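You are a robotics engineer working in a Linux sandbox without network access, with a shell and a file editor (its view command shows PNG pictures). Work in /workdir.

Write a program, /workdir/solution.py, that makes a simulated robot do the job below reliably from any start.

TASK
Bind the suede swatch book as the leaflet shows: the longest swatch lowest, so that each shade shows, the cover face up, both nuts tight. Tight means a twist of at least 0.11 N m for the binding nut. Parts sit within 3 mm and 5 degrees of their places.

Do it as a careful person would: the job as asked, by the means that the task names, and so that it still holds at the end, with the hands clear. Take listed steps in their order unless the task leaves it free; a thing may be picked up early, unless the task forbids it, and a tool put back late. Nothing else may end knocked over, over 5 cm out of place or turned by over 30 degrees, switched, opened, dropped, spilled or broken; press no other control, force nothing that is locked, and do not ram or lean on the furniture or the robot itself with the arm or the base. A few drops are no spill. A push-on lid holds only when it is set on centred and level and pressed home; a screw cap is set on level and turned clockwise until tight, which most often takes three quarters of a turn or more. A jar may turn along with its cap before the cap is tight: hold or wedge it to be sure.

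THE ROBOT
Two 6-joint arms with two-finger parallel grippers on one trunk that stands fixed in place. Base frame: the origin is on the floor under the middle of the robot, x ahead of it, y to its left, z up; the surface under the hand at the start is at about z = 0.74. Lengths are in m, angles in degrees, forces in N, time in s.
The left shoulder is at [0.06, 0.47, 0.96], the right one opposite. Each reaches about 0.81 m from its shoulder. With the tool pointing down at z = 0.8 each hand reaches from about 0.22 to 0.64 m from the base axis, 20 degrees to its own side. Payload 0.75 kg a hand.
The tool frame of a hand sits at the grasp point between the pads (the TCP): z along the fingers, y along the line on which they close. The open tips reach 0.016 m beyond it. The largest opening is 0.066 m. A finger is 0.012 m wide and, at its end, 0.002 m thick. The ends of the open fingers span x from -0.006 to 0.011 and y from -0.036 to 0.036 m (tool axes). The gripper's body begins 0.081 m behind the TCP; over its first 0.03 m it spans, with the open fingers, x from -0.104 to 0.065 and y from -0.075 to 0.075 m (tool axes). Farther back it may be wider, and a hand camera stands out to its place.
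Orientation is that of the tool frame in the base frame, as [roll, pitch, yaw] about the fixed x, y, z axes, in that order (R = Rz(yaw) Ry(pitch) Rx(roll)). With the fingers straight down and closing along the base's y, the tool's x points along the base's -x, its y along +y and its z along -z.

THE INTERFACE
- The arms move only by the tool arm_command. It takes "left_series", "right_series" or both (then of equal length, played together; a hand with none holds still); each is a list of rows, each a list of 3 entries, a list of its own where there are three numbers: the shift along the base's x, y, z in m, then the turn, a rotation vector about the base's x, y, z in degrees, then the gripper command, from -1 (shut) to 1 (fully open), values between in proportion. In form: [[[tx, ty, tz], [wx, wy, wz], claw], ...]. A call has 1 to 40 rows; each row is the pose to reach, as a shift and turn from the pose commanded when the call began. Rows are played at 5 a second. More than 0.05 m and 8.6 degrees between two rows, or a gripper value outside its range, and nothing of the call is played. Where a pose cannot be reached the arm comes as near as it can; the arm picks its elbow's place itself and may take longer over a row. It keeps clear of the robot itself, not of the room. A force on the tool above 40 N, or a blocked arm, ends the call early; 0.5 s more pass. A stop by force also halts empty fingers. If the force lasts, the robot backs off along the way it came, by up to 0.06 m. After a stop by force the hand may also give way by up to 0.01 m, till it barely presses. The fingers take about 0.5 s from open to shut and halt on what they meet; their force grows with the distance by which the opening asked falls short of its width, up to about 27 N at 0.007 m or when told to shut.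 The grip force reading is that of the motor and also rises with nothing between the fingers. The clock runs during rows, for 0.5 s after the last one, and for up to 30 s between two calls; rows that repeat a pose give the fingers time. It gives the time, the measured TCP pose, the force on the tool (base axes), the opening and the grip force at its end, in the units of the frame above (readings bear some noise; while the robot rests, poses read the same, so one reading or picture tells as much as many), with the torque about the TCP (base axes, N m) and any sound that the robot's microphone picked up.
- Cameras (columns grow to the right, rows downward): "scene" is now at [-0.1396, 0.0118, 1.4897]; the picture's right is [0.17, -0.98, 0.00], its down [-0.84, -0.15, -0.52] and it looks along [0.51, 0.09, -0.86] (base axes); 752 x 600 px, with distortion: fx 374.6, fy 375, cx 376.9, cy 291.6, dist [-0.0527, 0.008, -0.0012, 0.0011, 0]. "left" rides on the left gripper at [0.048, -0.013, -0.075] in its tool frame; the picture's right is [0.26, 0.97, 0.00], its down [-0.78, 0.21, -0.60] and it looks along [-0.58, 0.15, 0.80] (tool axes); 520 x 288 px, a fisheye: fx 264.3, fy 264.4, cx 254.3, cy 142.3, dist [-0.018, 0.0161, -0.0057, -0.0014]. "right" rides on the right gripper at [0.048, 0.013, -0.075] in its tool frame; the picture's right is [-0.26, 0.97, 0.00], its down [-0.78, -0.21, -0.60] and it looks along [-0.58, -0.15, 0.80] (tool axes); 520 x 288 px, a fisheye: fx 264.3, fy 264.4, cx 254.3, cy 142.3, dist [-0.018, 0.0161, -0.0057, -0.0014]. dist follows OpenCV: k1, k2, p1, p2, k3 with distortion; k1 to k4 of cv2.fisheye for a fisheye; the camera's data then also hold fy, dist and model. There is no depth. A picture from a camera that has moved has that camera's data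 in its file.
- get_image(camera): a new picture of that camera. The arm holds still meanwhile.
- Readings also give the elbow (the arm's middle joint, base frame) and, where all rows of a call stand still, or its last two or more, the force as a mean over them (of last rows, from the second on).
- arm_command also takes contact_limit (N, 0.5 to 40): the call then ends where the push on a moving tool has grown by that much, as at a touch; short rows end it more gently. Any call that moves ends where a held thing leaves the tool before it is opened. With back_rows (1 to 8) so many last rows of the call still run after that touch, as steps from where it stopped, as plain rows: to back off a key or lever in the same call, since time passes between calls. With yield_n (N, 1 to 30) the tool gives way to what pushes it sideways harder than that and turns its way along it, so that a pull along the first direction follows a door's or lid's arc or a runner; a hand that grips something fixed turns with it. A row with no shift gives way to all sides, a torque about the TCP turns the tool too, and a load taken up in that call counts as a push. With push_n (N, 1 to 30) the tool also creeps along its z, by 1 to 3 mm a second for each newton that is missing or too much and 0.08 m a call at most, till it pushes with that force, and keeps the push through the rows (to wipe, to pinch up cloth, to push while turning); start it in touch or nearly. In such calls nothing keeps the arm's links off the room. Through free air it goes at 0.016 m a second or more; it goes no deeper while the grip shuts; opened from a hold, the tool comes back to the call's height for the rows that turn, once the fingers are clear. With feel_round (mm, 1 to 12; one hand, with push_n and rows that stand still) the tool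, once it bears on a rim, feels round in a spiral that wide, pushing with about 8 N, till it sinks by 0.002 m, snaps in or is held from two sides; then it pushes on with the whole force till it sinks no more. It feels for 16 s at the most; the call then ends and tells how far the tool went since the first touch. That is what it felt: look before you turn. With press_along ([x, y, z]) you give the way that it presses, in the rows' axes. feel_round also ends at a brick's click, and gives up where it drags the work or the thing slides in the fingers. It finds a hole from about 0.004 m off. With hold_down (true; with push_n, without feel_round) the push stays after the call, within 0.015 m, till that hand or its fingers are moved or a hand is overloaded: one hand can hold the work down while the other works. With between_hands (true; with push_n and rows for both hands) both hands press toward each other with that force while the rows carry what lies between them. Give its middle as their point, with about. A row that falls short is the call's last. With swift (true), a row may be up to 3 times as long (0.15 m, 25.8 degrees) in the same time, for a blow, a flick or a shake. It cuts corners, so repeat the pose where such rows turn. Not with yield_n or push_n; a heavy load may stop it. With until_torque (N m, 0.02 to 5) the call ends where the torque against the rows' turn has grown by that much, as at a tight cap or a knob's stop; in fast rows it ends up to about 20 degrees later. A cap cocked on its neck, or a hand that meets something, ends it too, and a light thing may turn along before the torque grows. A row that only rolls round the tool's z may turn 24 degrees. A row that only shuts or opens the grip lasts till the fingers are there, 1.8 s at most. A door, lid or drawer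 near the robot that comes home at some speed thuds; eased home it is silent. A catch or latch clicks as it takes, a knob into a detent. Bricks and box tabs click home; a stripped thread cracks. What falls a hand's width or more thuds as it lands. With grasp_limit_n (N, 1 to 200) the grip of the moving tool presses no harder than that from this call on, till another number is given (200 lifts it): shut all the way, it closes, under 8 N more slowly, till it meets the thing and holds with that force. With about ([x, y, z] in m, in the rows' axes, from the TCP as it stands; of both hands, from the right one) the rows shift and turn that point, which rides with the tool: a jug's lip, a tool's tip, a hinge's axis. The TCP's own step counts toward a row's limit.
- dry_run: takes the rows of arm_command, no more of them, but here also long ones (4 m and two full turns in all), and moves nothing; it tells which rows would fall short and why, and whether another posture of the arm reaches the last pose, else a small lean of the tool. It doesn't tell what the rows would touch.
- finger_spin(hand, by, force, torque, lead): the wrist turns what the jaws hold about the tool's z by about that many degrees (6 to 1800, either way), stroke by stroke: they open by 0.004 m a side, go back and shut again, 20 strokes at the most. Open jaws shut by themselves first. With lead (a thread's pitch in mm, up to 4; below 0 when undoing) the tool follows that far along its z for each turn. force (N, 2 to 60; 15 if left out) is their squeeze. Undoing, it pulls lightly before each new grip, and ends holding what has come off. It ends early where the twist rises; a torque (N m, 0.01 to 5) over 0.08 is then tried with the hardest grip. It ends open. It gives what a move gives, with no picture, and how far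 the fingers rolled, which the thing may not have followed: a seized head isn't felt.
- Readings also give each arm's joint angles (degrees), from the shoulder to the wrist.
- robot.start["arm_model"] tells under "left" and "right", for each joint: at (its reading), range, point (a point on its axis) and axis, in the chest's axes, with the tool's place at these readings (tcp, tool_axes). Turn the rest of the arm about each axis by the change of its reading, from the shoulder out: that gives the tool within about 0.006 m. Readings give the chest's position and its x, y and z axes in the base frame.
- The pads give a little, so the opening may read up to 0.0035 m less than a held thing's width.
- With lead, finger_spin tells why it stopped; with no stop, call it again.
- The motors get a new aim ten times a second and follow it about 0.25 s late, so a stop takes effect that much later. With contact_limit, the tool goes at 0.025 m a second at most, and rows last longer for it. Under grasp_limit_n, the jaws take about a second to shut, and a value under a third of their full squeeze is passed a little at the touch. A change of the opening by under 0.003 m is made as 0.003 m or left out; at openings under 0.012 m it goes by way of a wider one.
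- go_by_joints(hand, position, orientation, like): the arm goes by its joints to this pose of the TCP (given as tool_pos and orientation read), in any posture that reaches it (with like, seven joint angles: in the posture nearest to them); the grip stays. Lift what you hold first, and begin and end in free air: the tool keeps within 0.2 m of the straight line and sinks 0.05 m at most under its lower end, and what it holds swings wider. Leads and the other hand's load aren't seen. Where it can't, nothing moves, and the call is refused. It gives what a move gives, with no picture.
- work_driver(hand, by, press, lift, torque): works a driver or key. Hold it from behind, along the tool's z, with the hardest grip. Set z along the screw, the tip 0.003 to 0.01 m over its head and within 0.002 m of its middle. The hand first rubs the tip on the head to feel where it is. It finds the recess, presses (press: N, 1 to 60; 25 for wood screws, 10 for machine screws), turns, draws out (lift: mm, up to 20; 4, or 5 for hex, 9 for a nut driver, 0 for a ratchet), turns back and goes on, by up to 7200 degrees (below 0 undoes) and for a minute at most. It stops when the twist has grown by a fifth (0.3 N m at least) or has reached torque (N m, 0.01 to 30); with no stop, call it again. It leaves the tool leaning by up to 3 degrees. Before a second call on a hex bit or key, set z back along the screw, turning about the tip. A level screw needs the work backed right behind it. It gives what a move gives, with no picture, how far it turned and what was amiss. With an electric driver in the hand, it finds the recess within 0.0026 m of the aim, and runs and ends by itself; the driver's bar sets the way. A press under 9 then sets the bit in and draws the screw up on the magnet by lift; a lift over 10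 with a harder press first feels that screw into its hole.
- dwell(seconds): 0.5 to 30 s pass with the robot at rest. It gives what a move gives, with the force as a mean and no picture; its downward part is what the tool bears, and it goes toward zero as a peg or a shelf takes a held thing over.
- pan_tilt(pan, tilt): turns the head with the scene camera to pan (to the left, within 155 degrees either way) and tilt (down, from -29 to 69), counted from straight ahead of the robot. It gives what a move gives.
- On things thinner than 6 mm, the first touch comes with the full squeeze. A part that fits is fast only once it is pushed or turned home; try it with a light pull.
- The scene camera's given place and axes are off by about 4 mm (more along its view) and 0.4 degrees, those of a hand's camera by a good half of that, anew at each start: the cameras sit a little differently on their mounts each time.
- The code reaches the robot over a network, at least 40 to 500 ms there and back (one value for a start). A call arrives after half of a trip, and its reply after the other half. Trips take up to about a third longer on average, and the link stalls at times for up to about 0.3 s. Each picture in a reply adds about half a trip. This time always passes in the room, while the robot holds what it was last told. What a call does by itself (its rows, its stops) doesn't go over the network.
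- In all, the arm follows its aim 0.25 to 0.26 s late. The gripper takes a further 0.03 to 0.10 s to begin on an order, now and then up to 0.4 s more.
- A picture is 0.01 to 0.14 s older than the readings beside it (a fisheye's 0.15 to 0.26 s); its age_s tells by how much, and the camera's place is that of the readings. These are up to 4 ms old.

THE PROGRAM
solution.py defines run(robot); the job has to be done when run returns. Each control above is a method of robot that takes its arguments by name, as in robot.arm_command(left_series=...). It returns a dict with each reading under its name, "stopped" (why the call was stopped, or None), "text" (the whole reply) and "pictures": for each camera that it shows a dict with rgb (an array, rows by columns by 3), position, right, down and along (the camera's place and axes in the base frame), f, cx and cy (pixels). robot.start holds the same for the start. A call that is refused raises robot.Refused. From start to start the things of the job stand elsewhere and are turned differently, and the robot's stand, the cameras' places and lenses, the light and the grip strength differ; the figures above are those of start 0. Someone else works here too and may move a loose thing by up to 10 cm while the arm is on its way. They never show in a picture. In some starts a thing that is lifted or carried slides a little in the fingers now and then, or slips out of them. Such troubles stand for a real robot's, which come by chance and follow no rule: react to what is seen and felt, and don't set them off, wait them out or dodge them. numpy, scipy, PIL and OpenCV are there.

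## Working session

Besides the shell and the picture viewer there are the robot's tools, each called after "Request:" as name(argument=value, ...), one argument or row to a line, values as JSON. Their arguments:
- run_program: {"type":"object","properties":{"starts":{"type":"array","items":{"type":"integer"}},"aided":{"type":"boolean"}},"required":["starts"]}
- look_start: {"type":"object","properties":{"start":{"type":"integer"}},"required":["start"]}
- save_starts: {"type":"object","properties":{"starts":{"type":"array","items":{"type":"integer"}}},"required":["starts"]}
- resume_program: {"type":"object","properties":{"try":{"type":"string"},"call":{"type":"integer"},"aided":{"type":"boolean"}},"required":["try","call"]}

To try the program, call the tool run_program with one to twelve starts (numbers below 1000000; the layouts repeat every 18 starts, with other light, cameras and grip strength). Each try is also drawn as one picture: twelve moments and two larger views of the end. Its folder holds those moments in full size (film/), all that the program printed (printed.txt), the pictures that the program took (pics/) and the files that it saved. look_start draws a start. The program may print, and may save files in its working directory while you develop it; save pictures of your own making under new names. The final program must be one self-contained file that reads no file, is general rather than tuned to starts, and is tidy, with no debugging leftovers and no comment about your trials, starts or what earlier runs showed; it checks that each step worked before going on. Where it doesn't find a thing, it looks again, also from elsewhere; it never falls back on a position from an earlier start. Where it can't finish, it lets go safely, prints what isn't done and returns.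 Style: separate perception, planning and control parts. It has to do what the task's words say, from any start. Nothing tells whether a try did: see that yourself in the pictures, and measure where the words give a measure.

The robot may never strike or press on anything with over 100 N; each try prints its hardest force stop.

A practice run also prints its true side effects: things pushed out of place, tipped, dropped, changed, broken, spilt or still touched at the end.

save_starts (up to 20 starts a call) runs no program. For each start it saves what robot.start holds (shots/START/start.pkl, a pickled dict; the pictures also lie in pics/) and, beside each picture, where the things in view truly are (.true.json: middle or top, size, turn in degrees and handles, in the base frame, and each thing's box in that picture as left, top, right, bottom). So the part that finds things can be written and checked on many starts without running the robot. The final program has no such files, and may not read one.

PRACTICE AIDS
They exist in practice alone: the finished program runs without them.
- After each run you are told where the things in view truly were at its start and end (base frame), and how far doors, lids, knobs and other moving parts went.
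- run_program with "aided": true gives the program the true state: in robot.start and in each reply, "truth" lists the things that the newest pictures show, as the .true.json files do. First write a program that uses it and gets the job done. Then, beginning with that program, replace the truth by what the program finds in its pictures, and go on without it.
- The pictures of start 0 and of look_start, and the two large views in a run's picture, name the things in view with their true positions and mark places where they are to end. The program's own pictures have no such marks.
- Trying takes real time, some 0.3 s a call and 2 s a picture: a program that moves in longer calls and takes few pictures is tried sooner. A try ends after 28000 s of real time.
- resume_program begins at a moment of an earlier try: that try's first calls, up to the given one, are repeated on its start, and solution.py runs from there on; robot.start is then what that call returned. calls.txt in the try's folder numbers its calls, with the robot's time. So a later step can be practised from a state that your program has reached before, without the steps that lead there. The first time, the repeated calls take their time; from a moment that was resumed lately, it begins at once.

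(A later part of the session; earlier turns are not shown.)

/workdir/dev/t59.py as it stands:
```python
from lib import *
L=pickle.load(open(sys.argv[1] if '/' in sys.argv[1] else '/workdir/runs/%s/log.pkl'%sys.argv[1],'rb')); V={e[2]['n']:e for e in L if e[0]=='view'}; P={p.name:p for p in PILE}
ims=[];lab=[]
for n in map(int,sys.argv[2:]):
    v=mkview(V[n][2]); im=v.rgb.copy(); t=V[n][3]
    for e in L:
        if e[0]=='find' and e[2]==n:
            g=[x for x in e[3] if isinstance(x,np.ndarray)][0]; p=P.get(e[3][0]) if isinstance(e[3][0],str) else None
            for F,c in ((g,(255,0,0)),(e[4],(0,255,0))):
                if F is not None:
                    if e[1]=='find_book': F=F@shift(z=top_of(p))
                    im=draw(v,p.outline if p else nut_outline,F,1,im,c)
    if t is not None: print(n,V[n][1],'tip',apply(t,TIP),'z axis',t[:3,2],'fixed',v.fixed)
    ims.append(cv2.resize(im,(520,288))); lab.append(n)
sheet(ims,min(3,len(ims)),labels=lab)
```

Request:
resume_program(
  try="055_start7",
  call=679,
  aided=true,
)

```text
start 7: the program ran to its end; ended at 1158 s after 9 calls; force stops 1, the hardest at 40 N; side effects: sb nut1 is still touched; picture: runs/057_start7/film.png
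truly, at the start (base frame, m): back board middle [0.418, 0.112, 0.763], turned -50.0 degrees; brown swatch middle [0.452, -0.14, 0.758], turned -90.0 degrees; red swatch middle [0.403, 0.37, 0.758], turned -93.0 degrees; orange swatch middle [0.302, -0.142, 0.758], turned -90.0 degrees; beige swatch middle [0.553, 0.363, 0.758], turned -93.0 degrees; green swatch middle [0.328, 0.373, 0.758], turned -93.0 degrees; blue swatch middle [0.527, -0.14, 0.758], turned -90.0 degrees; grey swatch middle [0.478, 0.366, 0.758], turned -93.0 degrees; front cover middle [0.377, -0.141, 0.758], turned -90.0 degrees; binding plate middle [0.53, 0.12, 0.757], turned -90.0 degrees; binding nut middle [0.58, 0.15, 0.746], turned -22.0 degrees; binding nut middle [0.309, 0.186, 0.746], turned 36.0 degrees; swatch rack middle [0.414, -0.141, 0.748], turned -90.0 degrees; plate rest middle [0.53, 0.12, 0.747], turned -90.0 degrees; swatch rack middle [0.44, 0.368, 0.748], turned -93.0 degrees; swatch book leaflet middle [0.679, 0.12, 0.885], turned -90.0 degrees
truly, at the end (base frame, m): back board middle [0.328, 0.057, 0.763], turned -94.0 degrees; brown swatch middle [0.328, 0.059, 0.748], turned -94.0 degrees; red swatch middle [0.329, 0.066, 0.751], turned -94.0 degrees; orange swatch middle [0.329, 0.072, 0.755], turned -94.0 degrees; beige swatch middle [0.33, 0.078, 0.758], turned -94.0 degrees; green swatch middle [0.33, 0.084, 0.762], turned -94.0 degrees; blue swatch middle [0.33, 0.089, 0.765], turned -94.0 degrees; grey swatch middle [0.331, 0.095, 0.769], turned -94.0 degrees; front cover middle [0.331, 0.101, 0.772], turned -94.0 degrees; binding plate middle [0.332, 0.111, 0.776], turned -94.0 degrees; binding nut middle [0.58, 0.15, 0.746], turned -22.0 degrees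; binding nut middle [0.334, 0.133, 0.784], turned -56.0 degrees; swatch rack middle [0.414, -0.141, 0.748], turned -90.0 degrees; plate rest middle [0.53, 0.12, 0.747], turned -90.0 degrees; swatch rack middle [0.44, 0.368, 0.748], turned -93.0 degrees; swatch book leaflet middle [0.679, 0.12, 0.885], turned -90.0 degrees
left_tool_pos [0.3413, 0.1396, 0.7955]
left_orientation [178.9, 5.2, -133.2]
left_wrist_force [-0.1, -0.3, 3.2]
left_wrist_torque [-0.08, 0.06, -0.07]
left_grip_width 0.0189
left_finger_force 23.8
left_joint angles [51.9, 31.6, 0.0, 97.7, -6.3, 52.7, 102.6]
left_elbow [0.1881, 0.3061, 1.1842]
right_tool_pos [0.3281, -0.0272, 0.7623]
right_orientation [173.9, -26.4, 120.2]
right_wrist_force [-0.5, -0.5, 0.9]
right_wrist_torque [0.05, 0.02, -0.12]
right_grip_width 0.0
right_finger_force 0.1
right_joint angles [50.4, 41.4, 0.0, 91.8, 38.6, 37.5, 82.3]
right_elbow [0.215, -0.2831, 1.1457]
left joints allow a turn about the tool's z of [270.0, -70.0]
[-0.7, -1.5, 0.4] [0.05, -0.02, -0.12] [0.3281, -0.0272, 0.7623] [50.4, 41.4, 0.0, 91.8, 38.5, 37.6, 82.3] None
[-0.9, -0.4, 0.3] [0.04, -0.05, -0.11] [0.3281, -0.0272, 0.7623] [50.4, 41.4, 0.0, 91.8, 38.5, 37.6, 82.3] None
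[-1.5, -0.8, 0.5] [0.04, -0.01, -0.09] [0.3281, -0.0271, 0.7623] [50.4, 41.4, 0.0, 91.8, 38.5, 37.6, 82.3] None
[-2.0, -1.1, 0.3] [0.05, -0.01, -0.09] [0.3282, -0.0271, 0.7624] [50.4, 41.4, 0.0, 91.8, 38.5, 37.6, 82.3] None
[-0.6, -1.9, 0.7] [0.02, 0.02, -0.11] [0.3282, -0.027, 0.7624] [50.4, 41.4, 0.0, 91.7, 38.5, 37.6, 82.3] None
[-1.7, -1.4, 0.5] [0.0, 0.02, -0.13] [0.3282, -0.027, 0.7624] [50.4, 41.4, 0.0, 91.7, 38.5, 37.6, 82.3] None
[-0.9, -1.5, -1.1] [0.02, 0.0, -0.15] [0.3282, -0.027, 0.7624] [3.0, -5.2, 2.6] None
[-0.7, -0.2, 0.8] [0.05, 0.0, -0.07] [0.3282, -0.0269, 0.7624] [2.3, -4.7, 1.8] None
[-0.5, 0.0, 0.5] [0.07, 0.04, -0.12] [0.3282, -0.0269, 0.7624] [3.0, -4.6, 2.1] None
```

```bash
cd /workdir; grep -H "find_book.*NONE" runs/04[5-9]*/trace.txt runs/05*/trace.txt | sed 's/runs.//; s/.trace.txt//' | cut -c1-150; echo; grep -H -B2 "lies_in_book False" runs/04[5-9]*/trace.txt runs/05*/trace.txt | sed 's/runs.//; s/.trace.txt//' | cut -c1-170; echo;  grep -H "find_held.*NONE\|find_flat.*NONE\|find_nut .*NONE" runs/04[5-9]*/trace.txt runs/05*/trace.txt | sed 's/runs.//; s/.trace.txt//' | cut -c1-150
```

```text
052_start0:  find_book v42 orange swatch NONE 0.86 0.81 nan 0.85 nan 0.63
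055_start6:  find_book v149 front cover NONE 0.91 0.67 0.72 0.95 0.30 0.20
055_start7:  find_book v91 blue swatch NONE 0.82 0.91 nan 0.72 nan 0.39
055_start7:  find_book v156 binding plate NONE 0.87 0.73 0.46 nan nan nan
055_start7:  find_book v161 binding plate NONE 0.76 0.77 0.51 nan nan nan
055_start7:  find_book v166 binding plate NONE 0.47 0.71 0.44 nan nan nan
055_start7:  find_book v171 binding plate NONE 0.63 0.73 0.25 nan nan nan
055_start7:  find_book v176 binding plate NONE 0.77 0.71 0.47 nan nan nan

049_start2- -> _work_down True
049_start2-  find_book v88 binding plate [ 0.1  1.1  0.0  0.0  0.0 -0.5] 0.54 0.84 0.67 0.65 0.64 0.40
049_start2:  lies_in_book False [1.2 0.3 7.6 0.0 2.9 0.2] 0.82
--
049_start2- -> _work_down True
049_start2-  find_book v101 binding plate [-1.0  0.2  0.0  0.0  0.0  0.1] 0.84 0.71 0.71 0.94 0.43 0.66
049_start2:  lies_in_book False [-0.7  0.0  2.1 -0.3 -3.4  0.9] 0.84
--
049_start4- -> _work_down True
049_start4-  find_book v59 orange swatch [ 0.0  6.6  0.0  0.0  0.0 -2.4] 0.68 0.84 0.77 nan 0.59 0.59
049_start4:  lies_in_book False [-0.4 -0.0  2.0 -0.2 -1.6  0.3] 0.85
--
049_start4- -> _work_down True
049_start4-  find_book v88 green swatch [-1.7  7.4  0.0  0.0  0.0 -3.2] 0.94 0.67 nan 0.90 0.35 0.50
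049_start4:  lies_in_book False [-1.4  0.1  1.9 -0.5 -1.5 -0.4] 0.90
--
055_start3- -> _work_down True
055_start3-  find_book v75 grey swatch [0.4 0.1 0.0 0.0 0.0 0.6] 0.41 0.84 0.89 nan 0.47 0.68
055_start3:  lies_in_book False [ 0.1  0.7  4.5 -0.7 -3.9  1.0] 0.81
--
055_start6- -> _work_down True
055_start6-  find_book v133 binding plate [-0.6  4.2  0.0  0.0  0.0 -1.2] 0.87 0.56 0.65 0.64 0.59 0.56
055_start6:  lies_in_book False [ 0.6 -0.8  7.7  0.1  1.4 -0.0] 0.88

049_start2:  find_nut v130  NONE 0.03 0.05 nan nan nan nan
049_start2:  find_nut v137  NONE 0.33 0.66 nan nan nan nan
052_start0:  find_nut v128  NONE 0.26 0.19 nan nan nan nan
052_start0:  find_nut v132  NONE 0.97 nan nan nan nan nan
052_start0:  find_nut v136  NONE 0.22 nan nan nan nan nan
052_start0:  find_nut v140  NONE 0.25 nan nan nan nan nan
055_start7:  find_held v73 blue swatch NONE 0.76 0.92 nan 0.59 0.05 0.27
055_start8:  find_nut v124  NONE 0.21 0.13 nan nan nan nan
```

```bash
cd /workdir/dev; python t59.py 055_start3 74 75 76 77; sed -n '/_bindgrey/,/_bindfront/p' ../runs/055_start3/trace.txt | cut -c1-420; cp /tmp/a.png /tmp/b.png; python t59.py 055_start7 72 73 74 75 91 92;  sed -n '/_bindblue/,/_bindgrey/p' ../runs/055_start7/trace.txt | cut -c1-200 | head -45
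```

```text
74 left tip [ 0.39  0.11  0.77] z axis [-0.01 -0.16 -0.99] fixed True
75 left tip [ 0.39  0.11  0.82] z axis [-0.02 -0.16 -0.99] fixed True
===== _bindgrey t=410.5
take left grey swatch t=358 stretch 0.342
  find_flat v67 grey swatch [ 4.4 -3.8 -0.0  0.1  0.0 -0.3] 0.78 0.60 0.59 nan 0.76 0.84
  find_flat v68 grey swatch [ 0.1  0.0  0.1  0.0  0.1 -0.1] 0.77 0.64 0.67 nan 0.72 0.63
    glide z23.6 [-0.6  0.1 -0.6 -0.2  0.1  0.1] F [-2.3  1.3  2.2]
    glide z18.6 [ 0.7  0.4 -0.8 -0.1 -0.3  0.3] F [-3.4  0.5  2.4]
    glide z14.6 [-0.2 -0.6  0.3 -0.3 -0.0 -0.1] F [-2.3  0.4  1.8]
  find_held v69 grey swatch [ 0.5  0.1  0.1  0.2 -0.1 -1.0] 0.73 0.67 0.92 nan 0.82 0.60
put_on_posts left t=434 stretch 0.432
  find_book v70 blue swatch [-0.1  0.5  0.0  0.0  0.0 -0.1] 0.10 0.98 0.95 nan 0.48 0.77
_enter_posts left t=439 stretch 0.521
  find_held v71 grey swatch [-0.1  0.1 -0.0 -0.0 -0.1  0.1] 0.88 0.95 0.96 nan 0.84 0.67
    glide z60.3 [-0.1  0.6  0.5  0.3  0.0  0.2] F [-1.8  2.2  2.8]
    glide z55.3 [-0.9 -1.6 -2.5 -0.4  0.4  0.0] F [-4.1  5.6  0.8]
    glide z52.3 [ 1.1  1.0  0.6  0.2 -0.1  0.2] F [ 1.3 -1.7  1.7]
    glide z60.3 [ 0.9  0.8  3.1  0.5 -0.3  0.1] F [ 0.3 -0.4  1.7]
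    glide z55.3 [ 1.1  1.2  1.8  0.5 -0.3  0.1] F [ 1.2 -1.1  1.9]
    glide z52.3 [ 1.1  1.0  1.2  0.4 -0.3  0.1] F [ 1.2 -0.6  2.6]
    glide z60.3 [ 0.5  0.3 -0.3 -0.2  0.3 -0.1] F [-0.9  0.9  1.2]
    glide z55.3 [-0.0 -0.8 -1.5 -0.6  0.5  0.1] F [-2.1  1.3  2.6]
    glide z52.3 [-0.4 -0.9 -1.7 -0.7  0.7  0.0] F [-1.1  0.8  1.0]
_work_down left t=463 stretch 0.468
    glide z43.8 [ 1.1  1.3  5.2 -0.0  0.3 -0.2] F [-0.8  1.0  7.5]
    wiggle F [ 0.2 -1.8  1.7]
  find_held v72 grey swatch [-0.1  0.2  0.1 -0.1 -0.6  0.1] 0.68 0.93 0.95 nan 0.59 0.68
 -> _work_down True
 -> _enter_posts True
_work_down left t=467 stretch 0.468
    glide z36.8 [ 0.4  0.3  3.3 -0.6  0.0 -0.4] F [-5.2  4.6  5.7]
    wiggle F [ 2.6 -1.6  3.0]
  find_held v73 grey swatch [-0.1  0.1  0.4  0.5 -5.5  0.0] 0.66 0.90 0.88 nan 0.68 0.64
 -> _work_down True
_work_down left t=472 stretch 0.469
    glide z31.8 [-0.3 -0.2  1.6 -0.3 -5.2  0.2] F [-2.6  3.4  3.4]
  find_held v74 grey swatch [-0.1  0.3  0.4 -0.3 -1.0  0.4] 0.66 0.91 0.92 nan 0.54 0.47
 -> _work_down True
  find_book v75 grey swatch [0.4 0.1 0.0 0.0 0.0 0.6] 0.41 0.84 0.89 nan 0.47 0.68
  lies_in_book False [ 0.1  0.7  4.5 -0.7 -3.9  1.0] 0.81
  SETBACK the grey swatch is not seen in the book
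 ! put_on_posts Setback('the grey swatch is not seen in the book')
##### afresh t=478.1 back 391 56 763 y-92 t0; brown 392 58 748 y-92 t0; red 391 64 751 y-92 t0; orange 392 70 755 y-91 t0; beige 392 76 758 y-91 t0; green 393 82 762 y-91 t0; blue 392 89 765 y-91 t0; grey 392 95 769 y-91 t0; front 402 -136 758 y-85 t0; binding 520 91 757 y-103 t0; nut 396 402 746 y162 t0; nut 290 120 746 y-153 t0
  survey v76 blue 0.13 nuts 0.63 grey 0.86 front 0.79 binding 0.93
  survey v77 blue 0.13
  survey v78 blue 0.14
  survey v79 blue 0.14
  survey v80 blue 0.14
  survey v81 blue 0.14
  survey v82 blue 0.14
stock book None front [ 403.6 -138.1  759.2  -85.0] binding [ 523.4   91.9  759.0 -103.4] grey [393.9  94.7 769.5 -92.1] nuts [400.0 408.0] [294.0 120.0]
  survey v83
  survey v84
  find_astray v84 grey swatch [-0.1 -0.3  0.7  0.6  0.0  0.8] 0.62 0.78 0.91 0.93 0.73 0.67
  find_book v84 grey swatch [ 0.1 -0.2  0.0  0.0  0.0  0.7] 0.58 0.76 0.91 0.90 0.48 0.49
  find_book v86 grey swatch [ 0.0  0.1  0.0  0.0  0.0 -0.1] 0.59 0.76 0.91 0.90 0.45 0.51
===== _bindfront t=555.3
72 right tip [ 0.33  0.09  0.77] z axis [ 0.02  0.41 -0.91] fixed True
73 right tip [ 0.33  0.09  0.77] z axis [ 0.03  0.42 -0.91] fixed True
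74 right tip [ 0.45 -0.14  0.77] z axis [-0.08  0.42 -0.91] fixed True
91 right tip [ 0.33  0.08  0.82] z axis [ 0.01  0.21 -0.98] fixed True
===== _bindblue t=413.9
take right blue swatch t=166 stretch 0.343
  find_flat v66 blue swatch [-0.2 -0.5 -0.9  0.1 -0.0 -0.8] 0.81 0.83 0.96 0.92 0.51 0.57
  find_flat v67 blue swatch [-0.1 -0.1  0.3  0.0 -0.2  0.0] 0.80 0.80 nan 0.92 0.56 0.58
    glide z22.9 [-0.1  1.3  1.1  0.2  0.2 -0.3] F [1.0 0.1 1.9]
    glide z17.9 [ 0.3 -0.9 -1.3 -0.2  0.1  0.1] F [-3.0 -1.8  2.4]
    glide z13.9 [ 0.3 -0.7 -0.4 -0.2  0.1  0.1] F [-1.6 -1.8  2.5]
  find_held v68 blue swatch [ 0.1 -0.1  0.1 -0.1  0.1  0.1] 0.83 0.77 nan 0.95 nan 0.50
put_on_posts right t=436 stretch 0.522
  find_book v69 green swatch [-0.2 -0.7  0.0  0.0  0.0 -0.2] 0.63 0.95 0.95 nan 0.49 0.45
_enter_posts right t=440 stretch 0.552
  find_held v70 blue swatch [-0.0 -0.1 -0.1  0.2 -0.1  0.1] 0.93 0.96 nan 0.83 nan 0.63
    glide z60.3 [ 1.0 -0.9 -2.2 -0.0 -0.7  0.2] F [-3.2 -7.0  1.2]
    glide z55.3 [ 1.6 -0.7 -2.5 -0.1 -0.9  0.1] F [-3.1 -7.8  1.9]
    glide z52.3 [ 0.0 -0.4 -0.1 -0.0 -0.5 -0.0] F [-2.1 -2.0  1.5]
_work_down right t=449 stretch 0.532
    glide z43.8 [-0.8  0.3  3.8  0.1 -0.3 -0.0] F [-2.3 -6.0  3.8]
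    wiggle F [-0.5 -1.1  2.0]
  find_held v71 blue swatch [ 0.0 -0.1  0.1 -0.2  0.3 -0.0] 0.85 0.94 nan 0.91 nan 0.42
 -> _work_down True
 -> _enter_posts True
_work_down right t=453 stretch 0.532
    glide z36.8 [-1.1  0.8  2.4 -0.0  0.1 -0.1] F [-0.7 -2.1  3.3]
    wiggle F [-1.1 -2.4  1.4]
  find_held v72 blue swatch [ 0.2 -0.4  1.3  4.4 -0.1  0.0] 0.78 0.94 nan 0.55 nan 0.42
 -> _work_down True
_work_down right t=458 stretch 0.532
    glide z31.3 [-0.7  0.1  2.7  4.4 -0.3  0.0] F [-3.2 -4.8  4.3]
    wiggle F [-4.7 -7.9  4.8]
    wiggle F [0.3 0.9 4.8]
  find_held v73 blue swatch NONE 0.76 0.92 nan 0.59 0.05 0.27
  SETBACK the blue swatch is askew in the hand
 ! _work_down Setback('the blue swatch is askew in the hand')
 ! put_on_posts Setback('the blue swatch is askew in the hand')
##### afresh t=464.3 back 328 52 763 y-94 t0; brown 327 54 748 y-95 t0; red 328 59 751 y-94 t0; orange 328 65 754 y-94 t0; beige 329 72 758 y-94 t0; green 329 77 761 y-94 t0; blue 330 83 772 y-94 t0; 
lay_down right t=464 stretch 0.532
  find_held v74 blue swatch [-0.2 -0.2 -1.3 -4.4  0.1 -0.0] 0.82 0.86 nan 0.96 nan 0.51
    glide z27.2 [-0.3 -1.1 -0.6 -4.6  0.0 -0.0] F [-4.0 -2.4  2.4]
    glide z22.2 [-0.1  0.4  0.6 -4.2 -0.0 -0.1] F [-3.2 -2.0  2.1]
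    glide z19.2 [-0.4  0.5  1.0 -4.2  0.0 -0.1] F [-2.9 -2.2  2.7]
  survey v75 green 0.68 nuts 0.89 blue 0.86 grey 0.82 front 0.79 binding 0.93
stock book [333.2 105.9 -94.6] grey [480.1 366.9 759.2 -92.3] front [ 378.8 -141.0  759.2  -88.9] binding [532.3 120.1 759.0 -89.5] blue [ 453.6 -140.6  759.2  -89.3] nuts [578.0 150.0] [364.0 160.0]
  survey v76
  survey v77
  find_astray v77 blue swatch [ 0.5  0.0 -0.6  0.3  0.3  0.0] 0.80 0.80 0.94 0.92 0.44 0.51
```

View /tmp/b.png

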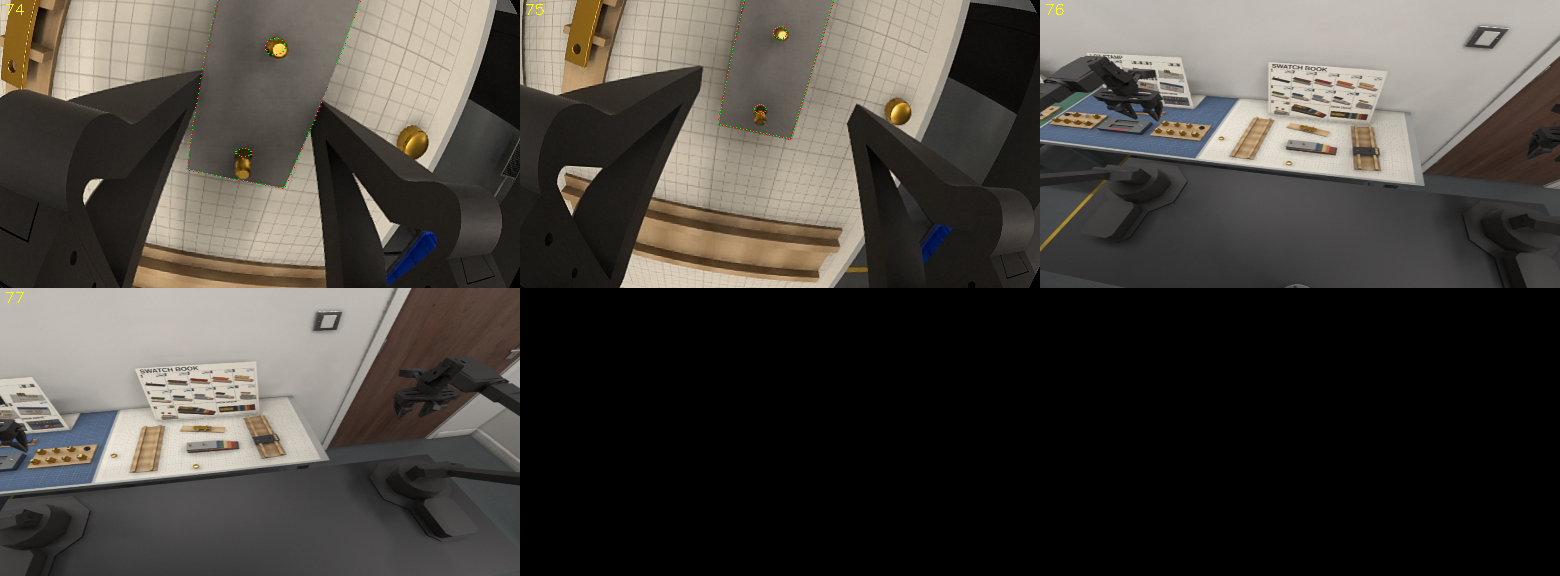

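View /tmp/a.png

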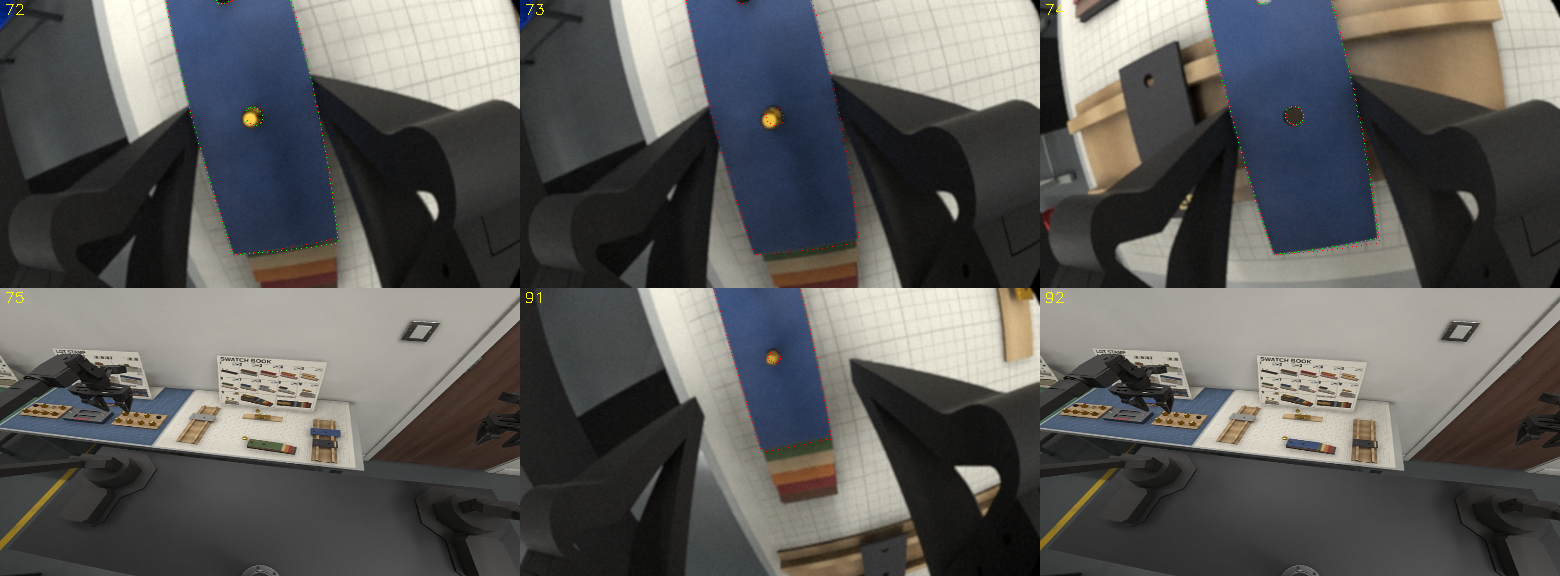

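```bash
cd /workdir; for r in 052_start0 052_start1 052_start2 052_start5 055_start3 055_start7 055_start8 055_start16; do echo $r; sed -n '/===== _bindbinding/,/===== _fasten0/p' runs/$r/trace.txt | sed -n '/^_work_down/,$p' | grep -v "^_work_down\|=====" | cut -c1-120 | head -14; done
```

```text
052_start0
    glide z44.3 [-0.8 -0.8  0.3 -1.2  0.1  0.1] F [-3.9  4.6  3.6]
  find_held v102 binding plate [-0.1  0.1  0.2  0.6 -0.6 -0.3] 0.46 0.83 0.90 0.97 0.47 0.40
 -> _work_down True
 -> _enter_posts True
    glide z37.3 [ 0.6  0.2  2.7 -0.5 -0.7 -0.1] F [-2.4  3.1  7.2]
    wiggle F [0.1 0.8 6.5]
    wiggle F [-0.3  1.8  3.5]
  find_held v103 binding plate [-0.1  0.1 -0.1  0.6  0.4 -0.1] 0.79 0.84 0.85 0.97 0.58 0.41
 -> _work_down True
  find_book v104 binding plate [ 2.5  4.1  0.0  0.0  0.0 -2.0] 0.93 0.81 0.92 0.96 0.48 0.42
  lies_in_book True [-0.1  0.1  1.7  0.0 -1.6  0.2] 0.91
052_start1
    glide z44.3 [-0.0 -0.3 -0.6 -0.9  0.2  0.2] F [-5.2  4.3  2.5]
  find_held v98 binding plate [-0.2  0.6  0.9  0.5 -0.2 -0.1] 0.80 0.82 0.75 0.97 0.56 0.52
 -> _work_down True
 -> _enter_posts True
    glide z37.3 [ 0.6  1.2  7.3  0.0 -0.5  0.0] F [-6.8  7.0 10.6]
    wiggle F [-4.5  4.6  8.5]
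    wiggle F [-2.6  1.3  6.9]
  find_held v99 binding plate [-0.3  0.7  0.1 -0.8 -0.4  1.1] 0.73 0.89 0.84 0.98 0.43 0.53
 -> _work_down False
    glide z37.3 [ 3.0  4.6  7.2 -0.0 -0.6  0.6] F [-1.6  0.6  6.2]
    wiggle F [-2.3  1.6  6.6]
    wiggle F [-3.4  2.2  7.2]
  find_held v100 binding plate [ 0.2  0.7 -0.4  0.3 -1.0 -0.4] 0.69 0.82 0.78 0.96 0.45 0.45
 -> _work_down False
052_start2
    glide z44.3 [-0.3 -0.6  0.2 -0.8  0.3 -0.1] F [-2.1  2.3  2.1]
  find_held v92 binding plate [ 0.2 -0.1 -0.1 -1.7  0.9 -0.1] 0.74 0.90 0.87 nan 0.40 0.57
 -> _work_down True
 -> _enter_posts True
    glide z37.3 [ 0.3  0.9  5.1 -2.6  1.1 -0.2] F [-7.9  7.0 12.4]
    wiggle F [-4.1  3.5 10.2]
    wiggle F [-3.8  2.2  8.0]
  find_held v93 binding plate [-0.4 -0.1  0.1  0.6  0.8  1.2] 0.74 0.87 0.83 nan 0.40 0.62
 -> _work_down False
    glide z37.3 [ 3.7  3.3  5.2 -1.3  1.8  0.5] F [-3.6  1.2  6.9]
    wiggle F [-0.9 -0.1  6.6]
    wiggle F [0.4 0.4 9.7]
  find_held v94 binding plate [ 0.2 -0.1 -0.1 -0.6 -0.1 -0.0] 0.61 0.82 0.90 nan 0.48 0.56
 -> _work_down False
052_start5
    glide z44.3 [-0.3 -0.3  0.4 -0.5  0.2  0.0] F [-3.2  2.2  4.8]
  find_held v107 binding plate [-0.1 -0.1  0.5  2.4 -0.8  0.2] 0.70 0.82 0.75 nan 0.55 0.53
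 -> _work_down True
 -> _enter_posts True
    glide z37.3 [ 0.0  0.5  7.6  2.1 -0.9  0.2] F [-6.4  6.0 13.1]
    wiggle F [ 0.0  2.3 11.6]
    wiggle F [-1.9  2.9  9.5]
  find_held v108 binding plate [ 0.0 -0.1 -0.4 -1.3  0.2  0.5] 0.65 0.87 0.74 nan 0.51 0.55
 -> _work_down False
    glide z37.3 [ 3.5  2.6  7.1  1.2 -1.1  0.4] F [-4.7  3.4 10.4]
    wiggle F [-3.7  3.1 10.5]
    wiggle F [-3.5  2.2  8.8]
  find_held v109 binding plate [ 0.0 -0.0 -0.1 -1.4  0.6  0.6] 0.80 0.79 0.68 nan 0.59 0.57
 -> _work_down False
055_start3
    glide z44.3 [-0.4 -0.5 -0.2 -0.9  0.5 -0.2] F [-4.0  3.2  1.8]
  find_held v100 binding plate [ 0.3  0.2  0.1 -0.9 -0.3 -0.6] 0.76 0.79 0.89 0.98 0.65 0.49
 -> _work_down True
 -> _enter_posts True
    glide z41.1 [ 0.4  0.9  1.7 -1.6  0.1 -0.0] F [-3.5  3.0  4.0]
  find_held v101 binding plate [-0.0  0.1 -0.0  0.3 -0.6  0.0] 0.80 0.94 0.93 0.98 0.62 0.63
 -> _work_down True
  find_book v102 binding plate [ 0.9  0.8  0.0  0.0  0.0 -0.1] 0.78 0.94 0.91 0.96 0.76 0.53
  lies_in_book True [-0.1  0.2  1.8 -0.0 -1.3 -0.0] 0.88
055_start7
    glide z44.3 [-0.6  0.1  0.4 -0.2  0.7 -0.1] F [0.2 1.9 3.9]
  find_held v125 binding plate [-0.1 -0.6  0.6  0.2 -1.5  0.1] 0.75 0.84 0.94 0.95 0.47 0.27
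 -> _work_down True
 -> _enter_posts True
    glide z43.3 [-0.3  0.3  1.5  0.0 -0.9  0.1] F [-2.4  2.6  3.8]
  find_held v126 binding plate [-0.1 -0.6  0.3  0.6 -1.4 -0.2] 0.78 0.92 0.89 0.96 0.45 0.26
 -> _work_down True
  find_book v127 binding plate [-0.4  0.7  0.0  0.0  0.0 -0.1] 0.70 0.50 0.75 0.96 0.70 0.64
  lies_in_book True [-0.5 -0.2  2.6 -0.2 -3.3 -0.3] 0.86
055_start8
    glide z44.3 [-0.6 -0.8  0.3 -0.0 -1.1 -0.1] F [-2.0  3.8  2.1]
  find_held v119 binding plate [-0.0  0.1  0.0 -0.7 -0.1 -0.1] 0.59 0.85 0.90 0.98 0.46 0.39
 -> _work_down True
 -> _enter_posts True
    glide z41.3 [ 0.0 -0.2  0.1 -0.7 -1.2 -0.1] F [-1.4  1.4  2.8]
  find_held v120 binding plate [ 0.0  0.2  0.1  0.8  0.5 -0.2] 0.86 0.75 0.94 0.97 0.44 0.59
 -> _work_down True
  find_book v121 binding plate [-0.2  0.8  0.0  0.0  0.0 -0.3] 0.96 0.71 0.91 0.98 0.69 0.39
  lies_in_book True [-0.1  0.0  2.2 -0.0 -3.1  0.1] 0.91
055_start16
    glide z44.3 [ 0.8  0.8  0.7 -0.2  0.5 -0.2] F [-1.1  2.0  1.7]
  find_held v101 binding plate [ 0.6  0.8  1.0  0.8  1.9 -0.2] 0.73 0.90 0.86 0.79 0.21 0.53
 -> _work_down True
 -> _enter_posts True
    glide z41.2 [ 0.4  0.3 -0.3  0.7  2.7  0.0] F [-3.5  3.6  4.8]
  find_held v102 binding plate [-0.4  0.9 -0.2  0.8 -1.9 -0.1] 0.84 0.84 0.86 0.79 0.67 0.66
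 -> _work_down True
  find_book v103 binding plate [-0.2  3.8  0.0  0.0  0.0 -0.8] 0.90 0.75 0.64 0.74 0.64 0.58
  lies_in_book True [-0.4 -0.2  1.5  0.1  3.4  0.8] 0.95
```

```bash
cd /workdir; sed -n '/===== _bindbinding/,/===== _fasten0/p' runs/055_start6/trace.txt | grep -v "^_work_down\|=====\|z6[0-9]\|z5[0-9]\|survey" | cut -c1-130 | head -150
```

```text
take left binding plate t=887 stretch 0.346
  find_flat v126 binding plate [ 1.0  1.8  0.3 -0.0 -0.0 -0.0] 0.87 0.85 0.91 0.88 0.53 0.82
  find_flat v127 binding plate [ 0.0 -0.0 -0.3  0.0 -0.1 -0.1] 0.82 0.90 0.92 0.84 0.43 0.80
    glide z22.5 [ 1.3  1.0 -3.4  0.3 -0.2  0.0] F [-3.1  2.8  0.7]
    glide z17.5 [ 1.4  0.9 -2.5  0.3 -0.2 -0.0] F [-11.1   8.4   2.1]
    glide z13.5 [-0.4  0.2 -0.1  0.0  0.3 -0.1] F [-4.2  3.1  3.7]
  find_held v128 binding plate [-0.0 -0.3  0.0  0.5 -0.8 -0.2] 0.84 0.86 0.95 0.79 0.63 0.73
put_on_posts left t=965 stretch 0.576
  find_book v129 front cover [0.1 0.2 0.0 0.0 0.0 0.0] 0.97 0.71 0.98 0.92 0.57 0.48
_enter_posts left t=969 stretch 0.535
  find_held v130 binding plate [ 0.2 -0.3  0.1 -0.4  1.2  0.1] 0.69 0.88 0.91 0.72 0.38 0.68
    glide z44.3 [-0.1 -0.3 -0.4  0.4  0.1  0.2] F [-1.2  2.4  2.4]
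  find_held v131 binding plate [-0.4 -0.4  0.5  0.7 -2.8 -0.5] 0.82 0.65 0.91 0.68 0.70 0.51
 -> _work_down True
 -> _enter_posts True
    glide z44.0 [-0.1 -0.4  0.2  1.5 -2.7  0.0] F [ 1.0 -1.2 -1.1]
  find_held v132 binding plate [-0.0 -0.5  0.0 -0.1 -0.1 -0.0] 0.78 0.62 0.94 0.67 0.60 0.64
 -> _work_down True
  find_book v133 binding plate [-0.6  4.2  0.0  0.0  0.0 -1.2] 0.87 0.56 0.65 0.64 0.59 0.56
  lies_in_book False [ 0.6 -0.8  7.7  0.1  1.4 -0.0] 0.88
  SETBACK the binding plate is not seen in the book
 ! put_on_posts Setback('the binding plate is not seen in the book')
##### afresh t=995.0 back 320 9 763 y73 t0; brown 320 7 748 y74 t0; red 318 2 751 y73 t0; orange 317 -5 754 y73 t0; beige 315 -11 
stock book [305.4 -45.6  73.2] binding [311.4 -41.6 777.0  74.5] nuts [484.0 178.0] [654.0 276.0]
  find_astray v138 binding plate [ -0.4   3.4   6.9  -2.0   0.0 178.7] 0.53 0.89 0.90 0.66 0.53 0.54
  find_book v138 binding plate [-0.6  4.0  0.0  0.0  0.0 -1.0] 0.57 0.36 0.51 0.75 0.43 0.42
  find_book v140 front cover [-0.8  4.1  0.0  0.0  0.0 -0.9] 0.95 0.64 0.66 0.91 0.43 0.46
take right binding plate t=1041 stretch 0.502
  find_flat v141 binding plate [ 0.2 -0.2  0.4  0.0 -0.0  0.3] 0.69 0.94 0.81 0.98 0.63 0.62
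  find_flat v142 binding plate [ 0.0 -0.1 -0.0  0.0 -0.0 -0.1] 0.71 0.88 0.81 0.97 0.55 0.45
    glide z48.1 [-0.6 -0.7  1.2 -0.0 -0.2  0.1] F [-1.2 -2.1  1.7]
    glide z43.1 [ 0.3  0.6 -0.1  0.2 -0.5  0.2] F [-1.9 -3.2  1.6]
    glide z39.1 [ 1.3 -0.4 -2.2 -0.0 -1.0  0.1] F [-4.5 -8.8  1.1]
  find_flat v143 binding plate [ 0.1  0.0 -0.1  0.0 -0.0 -0.0] 0.80 0.86 0.89 0.99 0.53 0.43
    glide z48.0 [-0.2  0.2 -0.0  0.2  0.1 -0.1] F [1.5 3.4 1.7]
    glide z43.0 [ 0.6 -0.0 -0.6  0.1 -0.2 -0.1] F [-0.3 -1.1  0.5]
    glide z39.0 [-0.9  0.6  2.3  0.2  0.2  0.0] F [-0.2  1.7  3.0]
  find_flat v144 binding plate [-0.0 -0.0  0.1 -0.0  0.0  0.1] 0.71 0.91 0.75 0.98 0.53 0.42
    glide z48.1 [ 0.5  0.3  1.5 -0.0 -0.4 -0.0] F [-0.7 -2.4  1.1]
    glide z43.1 [-0.0  0.4  1.8 -0.1 -0.3 -0.0] F [-1.2 -2.6  2.0]
    glide z39.1 [ 1.7  0.1 -0.5 -0.2 -0.9  0.0] F [-3.5 -5.9  0.8]
  find_held v145 binding plate [-0.2  0.0  0.4  0.3  2.0  0.0] 0.80 0.90 0.77 0.98 0.34 0.56
put_on_posts right t=1076 stretch 0.540
  find_book v146 front cover [ 0.5  0.8  0.0  0.0  0.0 -0.3] 0.91 0.70 0.87 0.95 0.27 0.28
_enter_posts right t=1085 stretch 0.475
  find_held v147 binding plate [-0.2  0.1 -0.6 -0.3 -3.6 -0.4] 0.90 0.76 0.85 0.76 0.69 0.27
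    glide z44.3 [ 1.6 -0.6  6.2  0.1 -0.1 -0.1] F [-3.6 -6.5  8.9]
    wiggle F [-2.3 -2.2  7.2]
    wiggle F [-0.1  0.5  7.9]
  find_held v148 binding plate [-0.1  0.0  1.0 -0.2 -0.8 -0.2] 0.93 0.63 0.84 0.98 0.55 0.21
 -> _work_down False
 -> _enter_posts False
  find_book v149 front cover NONE 0.91 0.67 0.72 0.95 0.30 0.20
  SETBACK the book is not where it was
 ! put_on_posts Setback('the book is not where it was')
##### afresh t=1107.7 back 321 10 763 y74 t0; brown 321 7 748 y74 t0; red 319 2 751 y73 t0; orange 317 -4 754 y73 t0; beige 316 -1
lay_down right t=1108 stretch 0.489
  find_held v150 binding plate [-0.2  0.1 -0.7  0.5  1.5  0.5] 0.77 0.55 0.76 0.97 0.63 0.54
    glide z14.7 [0.0 1.3 0.2 0.6 1.5 0.6] F [-3.3 -1.8  1.6]
    glide z9.7 [-0.1 -0.3 -0.2  0.1  1.6  0.3] F [-2.4 -2.7  2.2]
    glide z6.7 [-0.0 -0.6  0.7  0.1  1.5  0.3] F [-0.8 -1.9  1.6]
stock book [302.3 -41.6  72.3] binding [366.0 -80.0 744.0 120.0] nuts [484.0 178.0] [654.0 276.0]
  find_astray v153 binding plate [  -0.2    0.6    0.1    0.1   -1.4 -179.8] 0.55 0.84 0.87 0.70 0.65 0.63
  find_book v155 front cover [ 0.3 -1.0  0.0  0.0  0.0  0.4] 0.94 0.61 0.94 0.90 0.48 0.51
take right binding plate t=1174 stretch 0.503
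  find_flat v156 binding plate [ 0.0  0.1 -0.0  0.0  0.0 -0.2] 0.46 0.87 nan 0.83 0.60 0.67
  find_flat v157 binding plate [-0.2  0.2  1.0  0.0 -0.2  0.3] 0.49 0.74 0.95 0.83 0.55 0.57
    glide z10.4 [-0.5 -1.1 -0.6 -0.6 -0.1  0.1] F [-3.8 -5.3  2.8]
    glide z5.4 [-0.3  0.6 -1.4 -0.2 -0.2  0.1] F [-2.6 -1.9  1.6]
    glide z1.4 [-0.7  1.4  1.5  0.1 -0.1  0.1] F [-1.5 -2.7  2.6]
  find_flat v158 binding plate [ 0.0 -0.0  0.1 -0.0 -0.0 -0.3] 0.43 0.81 nan 0.85 0.46 0.66
    glide z10.5 [-0.1 -1.1  0.7 -0.5  0.3 -0.0] F [-4.0 -2.6  2.5]
    glide z5.5 [-0.9  1.5  3.0  0.2  0.5 -0.0] F [ 0.1 -0.1  1.9]
    glide z1.5 [-0.3  0.2 -0.1 -0.2  0.4 -0.0] F [-1.5 -2.4  1.8]
  find_held v159 binding plate [-1.0  0.3  0.9 -0.5  1.2 -0.6] 0.75 0.69 0.07 0.87 0.46 0.47
put_on_posts right t=1200 stretch 0.494
  find_book v160 front cover [ 0.1 -0.3  0.0  0.0  0.0 -0.1] 0.84 0.96 0.98 0.93 0.69 0.64
_enter_posts right t=1207 stretch 0.553
  find_held v161 binding plate [-0.6 -0.1  1.4  0.1  1.2  0.1] 0.71 0.89 0.00 0.87 0.33 0.27
    glide z44.3 [ 1.7 -1.2  7.8  1.0  1.5 -0.1] F [-2.4 -3.7 11.9]
    wiggle F [-1.8 -3.3 10.1]
    wiggle F [-0.3  0.7  8.1]
  find_held v162 binding plate [-0.2  0.1  3.3 -1.4  1.2  0.0] 0.66 0.56 0.00 0.96 0.33 0.60
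 -> _work_down False
 -> _enter_posts False
  find_book v163 front cover [0.4 0.1 0.0 0.0 0.0 0.1] 0.85 0.96 0.98 0.93 0.65 0.60
_enter_posts right t=1229 stretch 0.545
  find_held v164 binding plate [ 0.0  0.1  0.1  0.4  0.5 -0.1] 0.73 0.61 0.42 0.86 0.44 0.48
    glide z44.3 [ 2.1 -0.7  7.5  0.9  1.1 -0.0] F [-4.8 -7.4 11.4]
    wiggle F [-1.2 -0.8  8.8]
    wiggle F [-1.2  0.1  8.4]
  find_held v165 binding plate [ 0.3  0.1  2.3 -0.3  2.9 -0.0] 0.64 0.60 0.81 0.85 0.45 0.47
 -> _work_down False
 -> _enter_posts False
  find_book v166 front cover [ 0.5 -0.3  0.0  0.0  0.0  0.0] 0.86 0.97 0.98 0.94 0.65 0.66
_enter_posts right t=1250 stretch 0.535
  find_held v167 binding plate [-1.2  0.2  2.1 -6.2 -0.0  0.3] 0.84 0.85 0.48 0.52 0.36 0.39
    glide z44.3 [ 0.5 -0.9  5.9  0.6  0.8 -0.2] F [-5.3 -9.3 10.9]
    wiggle F [-0.9 -1.9 10.2]
    wiggle F [-1.2 -2.0  9.1]
  find_held v168 binding plate [ 0.1  0.4 -0.8  4.8  1.6  0.6] 0.75 0.68 0.94 0.95 0.38 0.48
 -> _work_down False
 -> _enter_posts False
  find_book v169 front cover [ 4.1 -0.9  0.0  0.0  0.0  0.1] 0.86 0.97 0.98 0.94 0.68 0.70
_enter_posts right t=1273 stretch 0.528
  find_held v170 binding plate [-0.1  0.3  0.2  1.5  0.3 -0.1] 0.65 0.70 0.93 0.92 0.50 0.51
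    glide z44.3 [ 0.0 -0.2  4.4  2.2  0.9 -0.2] F [-4.6 -8.0  9.0]
    wiggle F [-5.1 -7.6  7.4]
    wiggle F [-3.5 -4.9  6.5]
  find_held v171 binding plate [ 0.2  0.3 -0.0 -0.7  0.7  0.2] 0.71 0.71 0.83 0.96 0.28 0.45
 -> _work_down False
 -> _enter_posts False
  SETBACK the binding plate does not go onto the posts
 ! put_on_posts Setback('the binding plate does not go onto the posts')
##### afresh t=1289.9 back 324 17 763 y74 t0; brown 324 15 748 y74 t0; red 322 9 751 y73 t0; orange 321 3 754 y74 t0; beige 319 -3
lay_down right t=1290 stretch 0.488
  find_held v172 binding plate [ 0.0  0.1 -1.4 -0.1 -2.0 -0.4] 0.45 0.88 0.20 0.92 0.54 0.63
    glide z22.3 [-0.9 -0.5 -2.0 -0.5 -1.5 -0.3] F [ 1.0  0.5 -4.6]
    glide z17.3 [-0.9 -0.5 -1.4 -0.5 -1.5  0.0] F [-4.6 -6.7  1.8]
    glide z14.3 [ 0.6 -0.1 -0.1 -0.4 -1.9 -0.1] F [-0.4 -0.4  0.8]
stock book [306.3 -34.6  72.9] binding [378.0 -56.0 744.0   0.0] nuts [484.0 178.0] [656.0 276.0]
  find_astray v175 binding plate [ 0.8  0.3  1.2 -0.5 -0.5 -2.8] 0.63 0.78 0.78 0.87 0.69 0.71
  find_book v177 front cover [ 2.8 -0.6  0.0  0.0  0.0 -0.1] 0.85 0.58 0.97 0.91 0.62 0.38
take right binding plate t=1362 stretch 0.508
  find_flat v178 binding plate [ 0.6 -0.0  0.4  0.0  0.0 -0.5] 0.77 0.65 0.91 nan 0.51 0.47
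  find_flat v179 binding plate [-0.5  0.1 -1.0  0.0 -0.3 -0.0] 0.85 0.73 0.90 nan 0.46 0.55
    glide z8.4 [ 2.8  2.8  3.2  0.1 -0.2  0.2] F [ 0.0 -1.4  2.2]
    glide z3.4 [ 2.1  1.9  1.1 -0.2  0.1  0.2] F [0.1 1.1 1.9]
    glide z-0.6 [ 1.1  0.5  0.4 -0.8  0.5 -0.1] F [-5.3 -6.6  2.6]
  find_held v180 binding plate [-0.2  0.1 -0.5  1.0  0.5 -0.7] 0.83 0.77 0.96 0.96 0.55 0.64
put_on_posts right t=1389 stretch 0.527
  find_book v181 front cover [ 0.1  0.3  0.0  0.0  0.0 -0.2] 0.95 0.56 0.96 0.95 0.63 0.52
_enter_posts right t=1403 stretch 0.547
  find_held v182 binding plate [-0.2 -0.1  0.6 -0.6 -1.5  0.1] 0.86 0.34 0.87 0.75 0.72 0.37
    glide z44.3 [ 1.7 -0.8  5.6 -1.3 -1.5 -0.0] F [ 0.8 -1.2  7.1]
    wiggle F [-3.3 -4.4  0.8]
  find_held v183 binding plate [ 0.8 -0.4  1.6  0.1 -1.5 -0.4] 0.90 0.65 0.87 0.00 0.46 0.44
 -> _work_down True
 -> _enter_posts True
    glide z40.6 [ 0.5 -0.4  0.5 -1.1 -2.2 -0.5] F [-3.1 -5.6  1.2]
  find_held v184 binding plate [-1.0 -0.2 -0.6 -0.3 -0.6 -0.1] 0.90 0.48 0.87 0.96 0.34 0.42
 -> _work_down True
  find_book v185 binding plate [ 1.1 -0.0  0.0  0.0  0.0  0.2] 0.95 0.39 0.59 nan 0.47 0.54
  lies_in_book True [ 0.2 -0.3  3.3 -0.0  0.5 -0.1] 0.96
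```

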